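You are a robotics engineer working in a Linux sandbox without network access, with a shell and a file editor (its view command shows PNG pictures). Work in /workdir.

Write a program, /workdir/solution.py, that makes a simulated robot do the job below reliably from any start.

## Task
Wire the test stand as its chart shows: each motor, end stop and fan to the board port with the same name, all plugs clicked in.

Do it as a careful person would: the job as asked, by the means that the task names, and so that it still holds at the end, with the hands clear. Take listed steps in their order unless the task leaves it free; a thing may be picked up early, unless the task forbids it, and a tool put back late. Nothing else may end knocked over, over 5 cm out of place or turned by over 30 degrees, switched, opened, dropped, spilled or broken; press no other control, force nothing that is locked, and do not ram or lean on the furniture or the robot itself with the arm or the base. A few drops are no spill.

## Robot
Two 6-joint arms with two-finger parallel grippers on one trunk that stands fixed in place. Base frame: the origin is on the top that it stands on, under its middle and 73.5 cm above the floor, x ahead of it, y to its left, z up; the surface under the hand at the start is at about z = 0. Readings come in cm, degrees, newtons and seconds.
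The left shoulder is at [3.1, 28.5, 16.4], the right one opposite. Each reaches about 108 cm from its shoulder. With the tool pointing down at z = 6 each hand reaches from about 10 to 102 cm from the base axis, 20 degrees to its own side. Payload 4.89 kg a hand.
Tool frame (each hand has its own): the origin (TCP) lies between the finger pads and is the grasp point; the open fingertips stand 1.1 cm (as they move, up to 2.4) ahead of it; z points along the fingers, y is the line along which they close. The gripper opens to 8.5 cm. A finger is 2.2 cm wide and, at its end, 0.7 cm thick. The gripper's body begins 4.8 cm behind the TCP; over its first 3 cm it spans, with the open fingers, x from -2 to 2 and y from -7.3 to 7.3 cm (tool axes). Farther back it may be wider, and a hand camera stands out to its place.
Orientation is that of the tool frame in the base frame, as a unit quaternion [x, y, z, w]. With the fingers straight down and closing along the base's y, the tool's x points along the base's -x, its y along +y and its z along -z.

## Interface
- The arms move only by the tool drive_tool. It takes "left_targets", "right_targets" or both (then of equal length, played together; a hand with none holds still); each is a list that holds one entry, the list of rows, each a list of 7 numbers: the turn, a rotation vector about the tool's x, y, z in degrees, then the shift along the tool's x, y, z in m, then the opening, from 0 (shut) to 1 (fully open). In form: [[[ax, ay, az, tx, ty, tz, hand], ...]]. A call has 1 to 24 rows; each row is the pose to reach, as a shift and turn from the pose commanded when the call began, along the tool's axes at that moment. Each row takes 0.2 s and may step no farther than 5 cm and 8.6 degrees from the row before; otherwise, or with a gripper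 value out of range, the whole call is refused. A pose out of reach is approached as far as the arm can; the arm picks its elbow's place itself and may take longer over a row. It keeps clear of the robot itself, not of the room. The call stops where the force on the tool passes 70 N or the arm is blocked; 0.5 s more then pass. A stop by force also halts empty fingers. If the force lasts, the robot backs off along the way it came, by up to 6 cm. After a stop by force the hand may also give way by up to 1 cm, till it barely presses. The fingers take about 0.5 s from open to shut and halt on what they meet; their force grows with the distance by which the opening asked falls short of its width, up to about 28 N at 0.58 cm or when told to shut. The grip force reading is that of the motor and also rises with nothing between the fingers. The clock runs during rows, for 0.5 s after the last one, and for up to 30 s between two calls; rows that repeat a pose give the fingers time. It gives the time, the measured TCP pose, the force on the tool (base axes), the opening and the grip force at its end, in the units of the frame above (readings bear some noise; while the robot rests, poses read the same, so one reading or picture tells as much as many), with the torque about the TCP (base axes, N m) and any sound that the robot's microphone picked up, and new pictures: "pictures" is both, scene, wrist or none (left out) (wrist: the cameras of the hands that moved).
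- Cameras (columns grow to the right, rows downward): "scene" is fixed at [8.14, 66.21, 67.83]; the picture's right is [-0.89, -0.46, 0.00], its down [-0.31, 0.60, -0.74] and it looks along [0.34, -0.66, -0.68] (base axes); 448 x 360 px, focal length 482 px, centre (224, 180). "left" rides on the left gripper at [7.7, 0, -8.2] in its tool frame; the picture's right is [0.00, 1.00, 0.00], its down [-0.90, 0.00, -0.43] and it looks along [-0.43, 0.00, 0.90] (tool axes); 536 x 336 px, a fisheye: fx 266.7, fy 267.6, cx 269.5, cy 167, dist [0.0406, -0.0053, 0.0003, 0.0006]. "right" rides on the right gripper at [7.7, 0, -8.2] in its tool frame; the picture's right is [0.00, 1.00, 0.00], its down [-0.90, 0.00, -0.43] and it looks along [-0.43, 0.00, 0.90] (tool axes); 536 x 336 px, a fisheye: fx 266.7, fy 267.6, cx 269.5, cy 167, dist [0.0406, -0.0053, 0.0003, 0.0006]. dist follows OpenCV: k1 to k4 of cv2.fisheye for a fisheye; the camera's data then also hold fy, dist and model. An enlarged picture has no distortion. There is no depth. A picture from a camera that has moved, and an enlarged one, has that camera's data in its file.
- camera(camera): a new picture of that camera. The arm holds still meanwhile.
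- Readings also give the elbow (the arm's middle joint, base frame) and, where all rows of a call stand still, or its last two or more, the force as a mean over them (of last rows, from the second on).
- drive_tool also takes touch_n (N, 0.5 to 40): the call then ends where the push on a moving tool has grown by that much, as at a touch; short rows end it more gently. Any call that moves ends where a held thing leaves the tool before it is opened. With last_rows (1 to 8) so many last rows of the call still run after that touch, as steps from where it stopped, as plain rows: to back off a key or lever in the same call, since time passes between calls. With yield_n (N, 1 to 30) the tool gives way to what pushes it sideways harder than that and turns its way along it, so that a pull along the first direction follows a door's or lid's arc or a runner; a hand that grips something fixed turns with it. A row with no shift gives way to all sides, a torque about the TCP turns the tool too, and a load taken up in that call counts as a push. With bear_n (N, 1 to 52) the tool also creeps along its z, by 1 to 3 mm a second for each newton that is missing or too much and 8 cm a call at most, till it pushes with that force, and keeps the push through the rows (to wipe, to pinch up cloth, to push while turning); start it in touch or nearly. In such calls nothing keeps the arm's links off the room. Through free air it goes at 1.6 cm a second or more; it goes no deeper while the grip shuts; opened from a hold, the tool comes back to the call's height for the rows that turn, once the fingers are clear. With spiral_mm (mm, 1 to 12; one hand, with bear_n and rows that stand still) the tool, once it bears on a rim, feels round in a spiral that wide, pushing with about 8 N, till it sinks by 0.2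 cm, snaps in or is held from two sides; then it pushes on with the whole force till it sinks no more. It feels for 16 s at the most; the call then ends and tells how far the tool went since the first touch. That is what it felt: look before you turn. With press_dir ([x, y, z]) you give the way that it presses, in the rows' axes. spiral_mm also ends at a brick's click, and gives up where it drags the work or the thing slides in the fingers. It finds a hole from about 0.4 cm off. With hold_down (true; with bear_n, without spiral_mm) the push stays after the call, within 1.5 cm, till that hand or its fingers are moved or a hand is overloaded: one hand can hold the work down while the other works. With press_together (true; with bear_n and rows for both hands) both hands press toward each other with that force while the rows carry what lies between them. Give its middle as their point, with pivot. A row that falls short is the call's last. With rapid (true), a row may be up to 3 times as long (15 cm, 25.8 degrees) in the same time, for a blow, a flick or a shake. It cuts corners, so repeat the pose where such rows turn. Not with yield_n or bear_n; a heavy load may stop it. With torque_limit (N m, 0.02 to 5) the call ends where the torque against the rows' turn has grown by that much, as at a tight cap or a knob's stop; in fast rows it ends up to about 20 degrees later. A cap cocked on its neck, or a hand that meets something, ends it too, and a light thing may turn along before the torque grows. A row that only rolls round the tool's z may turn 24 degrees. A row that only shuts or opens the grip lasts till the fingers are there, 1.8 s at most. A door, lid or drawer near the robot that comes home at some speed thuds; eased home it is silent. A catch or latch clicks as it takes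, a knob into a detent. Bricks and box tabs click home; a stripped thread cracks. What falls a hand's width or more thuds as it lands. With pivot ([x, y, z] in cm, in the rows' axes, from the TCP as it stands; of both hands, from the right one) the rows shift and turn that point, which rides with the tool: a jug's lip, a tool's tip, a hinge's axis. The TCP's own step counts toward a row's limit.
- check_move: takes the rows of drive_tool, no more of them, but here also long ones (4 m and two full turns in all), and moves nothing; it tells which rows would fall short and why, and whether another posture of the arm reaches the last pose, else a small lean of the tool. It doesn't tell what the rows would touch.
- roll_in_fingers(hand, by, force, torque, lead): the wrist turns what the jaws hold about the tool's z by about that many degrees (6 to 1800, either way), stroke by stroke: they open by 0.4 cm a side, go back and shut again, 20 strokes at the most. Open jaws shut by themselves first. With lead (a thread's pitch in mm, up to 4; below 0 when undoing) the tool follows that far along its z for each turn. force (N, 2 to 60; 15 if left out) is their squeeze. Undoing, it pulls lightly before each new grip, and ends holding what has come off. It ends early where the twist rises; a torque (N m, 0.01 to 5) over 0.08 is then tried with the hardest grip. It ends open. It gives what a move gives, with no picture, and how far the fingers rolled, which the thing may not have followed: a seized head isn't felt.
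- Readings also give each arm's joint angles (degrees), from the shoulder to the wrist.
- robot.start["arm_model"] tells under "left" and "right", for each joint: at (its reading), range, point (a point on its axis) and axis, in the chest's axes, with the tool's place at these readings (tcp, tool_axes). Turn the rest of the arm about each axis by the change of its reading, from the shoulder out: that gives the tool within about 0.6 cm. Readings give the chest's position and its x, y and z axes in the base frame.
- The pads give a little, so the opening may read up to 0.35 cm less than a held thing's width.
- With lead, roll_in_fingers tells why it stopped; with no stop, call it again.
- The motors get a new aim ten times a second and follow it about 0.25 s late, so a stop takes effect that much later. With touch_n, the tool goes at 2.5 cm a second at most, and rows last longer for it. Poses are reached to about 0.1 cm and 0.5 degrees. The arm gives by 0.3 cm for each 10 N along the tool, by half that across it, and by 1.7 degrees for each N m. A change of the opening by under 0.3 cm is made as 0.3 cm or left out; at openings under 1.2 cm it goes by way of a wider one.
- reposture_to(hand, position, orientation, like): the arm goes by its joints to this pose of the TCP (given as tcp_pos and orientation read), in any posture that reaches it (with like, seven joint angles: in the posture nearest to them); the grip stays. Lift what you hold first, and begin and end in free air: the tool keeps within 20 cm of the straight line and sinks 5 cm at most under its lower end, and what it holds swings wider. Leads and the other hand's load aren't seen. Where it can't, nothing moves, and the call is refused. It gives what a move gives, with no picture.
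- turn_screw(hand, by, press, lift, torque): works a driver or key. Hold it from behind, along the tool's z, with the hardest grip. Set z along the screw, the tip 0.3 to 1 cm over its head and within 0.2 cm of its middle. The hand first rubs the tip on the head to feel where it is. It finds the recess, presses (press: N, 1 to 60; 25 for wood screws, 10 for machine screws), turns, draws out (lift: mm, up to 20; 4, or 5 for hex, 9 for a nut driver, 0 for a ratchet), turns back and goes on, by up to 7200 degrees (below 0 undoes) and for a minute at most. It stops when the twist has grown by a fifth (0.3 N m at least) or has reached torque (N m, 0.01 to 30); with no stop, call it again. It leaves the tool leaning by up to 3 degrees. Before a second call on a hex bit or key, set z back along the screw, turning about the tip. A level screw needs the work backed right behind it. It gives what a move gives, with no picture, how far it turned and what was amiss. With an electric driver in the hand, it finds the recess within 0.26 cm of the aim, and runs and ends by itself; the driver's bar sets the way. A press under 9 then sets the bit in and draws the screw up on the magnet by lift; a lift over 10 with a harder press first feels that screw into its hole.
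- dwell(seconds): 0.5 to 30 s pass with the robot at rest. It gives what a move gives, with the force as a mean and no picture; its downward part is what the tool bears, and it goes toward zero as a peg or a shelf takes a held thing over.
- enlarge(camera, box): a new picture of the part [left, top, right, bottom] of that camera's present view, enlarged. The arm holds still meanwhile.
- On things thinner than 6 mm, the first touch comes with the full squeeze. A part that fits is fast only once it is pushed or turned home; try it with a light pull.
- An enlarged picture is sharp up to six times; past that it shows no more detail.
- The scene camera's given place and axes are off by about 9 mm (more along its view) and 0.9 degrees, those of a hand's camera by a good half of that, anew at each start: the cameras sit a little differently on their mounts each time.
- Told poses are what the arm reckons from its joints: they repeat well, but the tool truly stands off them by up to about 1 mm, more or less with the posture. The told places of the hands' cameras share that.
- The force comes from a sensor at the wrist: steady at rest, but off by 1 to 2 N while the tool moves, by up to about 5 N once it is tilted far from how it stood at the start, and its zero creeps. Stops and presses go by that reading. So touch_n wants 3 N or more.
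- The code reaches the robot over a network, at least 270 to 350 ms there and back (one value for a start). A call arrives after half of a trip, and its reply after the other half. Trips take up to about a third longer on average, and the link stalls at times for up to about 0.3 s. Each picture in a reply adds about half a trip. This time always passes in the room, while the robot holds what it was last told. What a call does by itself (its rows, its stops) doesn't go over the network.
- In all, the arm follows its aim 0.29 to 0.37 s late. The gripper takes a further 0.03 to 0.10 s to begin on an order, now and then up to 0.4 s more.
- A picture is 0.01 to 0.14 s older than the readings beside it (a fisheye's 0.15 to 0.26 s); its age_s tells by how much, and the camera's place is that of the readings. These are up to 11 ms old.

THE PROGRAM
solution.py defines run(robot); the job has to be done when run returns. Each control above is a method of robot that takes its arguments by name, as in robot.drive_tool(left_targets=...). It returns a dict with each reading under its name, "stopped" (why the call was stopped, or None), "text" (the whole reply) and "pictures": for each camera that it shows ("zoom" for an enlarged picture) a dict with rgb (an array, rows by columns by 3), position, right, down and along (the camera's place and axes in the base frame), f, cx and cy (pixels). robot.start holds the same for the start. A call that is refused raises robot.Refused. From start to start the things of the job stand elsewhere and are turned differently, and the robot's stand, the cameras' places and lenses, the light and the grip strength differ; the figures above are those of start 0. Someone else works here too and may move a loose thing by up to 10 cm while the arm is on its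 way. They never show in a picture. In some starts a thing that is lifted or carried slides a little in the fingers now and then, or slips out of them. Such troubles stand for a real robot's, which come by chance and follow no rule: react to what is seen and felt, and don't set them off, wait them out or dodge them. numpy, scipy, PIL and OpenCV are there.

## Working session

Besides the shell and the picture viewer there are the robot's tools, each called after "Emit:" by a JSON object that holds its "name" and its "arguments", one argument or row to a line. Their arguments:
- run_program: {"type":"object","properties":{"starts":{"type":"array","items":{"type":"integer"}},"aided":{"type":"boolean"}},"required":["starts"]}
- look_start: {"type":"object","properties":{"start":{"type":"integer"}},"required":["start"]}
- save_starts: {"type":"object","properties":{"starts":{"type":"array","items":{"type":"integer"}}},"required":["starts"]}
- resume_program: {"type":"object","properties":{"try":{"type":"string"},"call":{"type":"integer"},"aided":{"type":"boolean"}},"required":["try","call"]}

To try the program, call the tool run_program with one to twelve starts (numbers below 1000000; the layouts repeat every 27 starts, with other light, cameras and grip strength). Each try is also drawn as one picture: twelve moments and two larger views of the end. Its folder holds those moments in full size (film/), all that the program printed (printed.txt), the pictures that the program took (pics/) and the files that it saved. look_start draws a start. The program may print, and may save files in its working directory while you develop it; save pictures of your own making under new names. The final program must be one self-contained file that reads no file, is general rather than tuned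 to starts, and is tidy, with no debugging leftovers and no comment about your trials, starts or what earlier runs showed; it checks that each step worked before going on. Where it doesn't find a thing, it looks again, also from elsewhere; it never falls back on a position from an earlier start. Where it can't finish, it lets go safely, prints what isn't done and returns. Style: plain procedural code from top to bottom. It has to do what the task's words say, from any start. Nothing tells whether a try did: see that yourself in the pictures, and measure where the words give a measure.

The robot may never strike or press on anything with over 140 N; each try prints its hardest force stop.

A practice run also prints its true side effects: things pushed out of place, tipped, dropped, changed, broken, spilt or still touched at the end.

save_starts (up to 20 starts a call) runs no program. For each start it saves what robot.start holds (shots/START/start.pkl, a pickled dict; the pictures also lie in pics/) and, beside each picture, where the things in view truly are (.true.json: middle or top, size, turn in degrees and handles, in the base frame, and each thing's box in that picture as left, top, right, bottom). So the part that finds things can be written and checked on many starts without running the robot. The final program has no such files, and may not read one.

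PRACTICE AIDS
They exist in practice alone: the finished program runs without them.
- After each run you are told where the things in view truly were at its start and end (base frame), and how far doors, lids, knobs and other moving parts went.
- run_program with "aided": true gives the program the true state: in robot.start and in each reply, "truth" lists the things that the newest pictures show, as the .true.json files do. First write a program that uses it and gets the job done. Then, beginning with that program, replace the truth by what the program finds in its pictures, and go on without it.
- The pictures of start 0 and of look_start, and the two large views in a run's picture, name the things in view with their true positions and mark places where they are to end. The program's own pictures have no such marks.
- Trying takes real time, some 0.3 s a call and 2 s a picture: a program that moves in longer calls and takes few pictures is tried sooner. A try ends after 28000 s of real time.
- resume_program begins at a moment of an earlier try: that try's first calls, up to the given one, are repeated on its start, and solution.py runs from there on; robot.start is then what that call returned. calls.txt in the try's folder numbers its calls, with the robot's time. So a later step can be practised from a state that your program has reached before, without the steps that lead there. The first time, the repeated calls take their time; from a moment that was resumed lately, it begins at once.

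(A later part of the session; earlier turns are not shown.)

```bash
cd /workdir; cmp solution.py dev/final_046.py && cmp solution.py runs/046_start238/solution.py && python dev/fin.py 046
```

```text
(no output)
```

View /workdir/v/a.png

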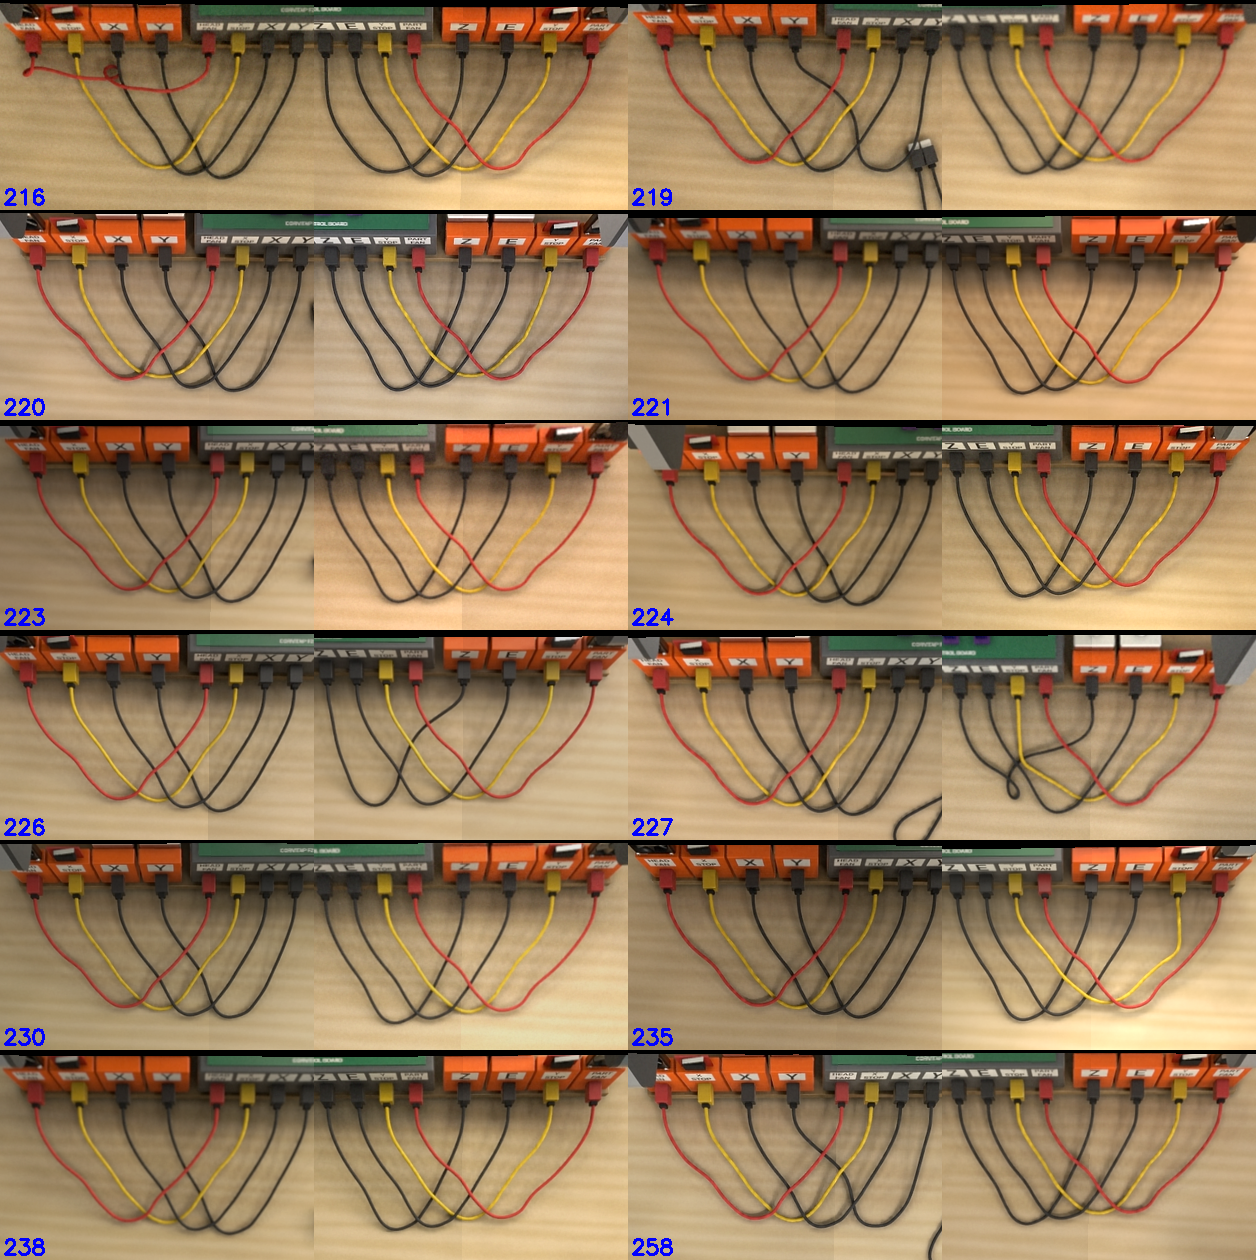

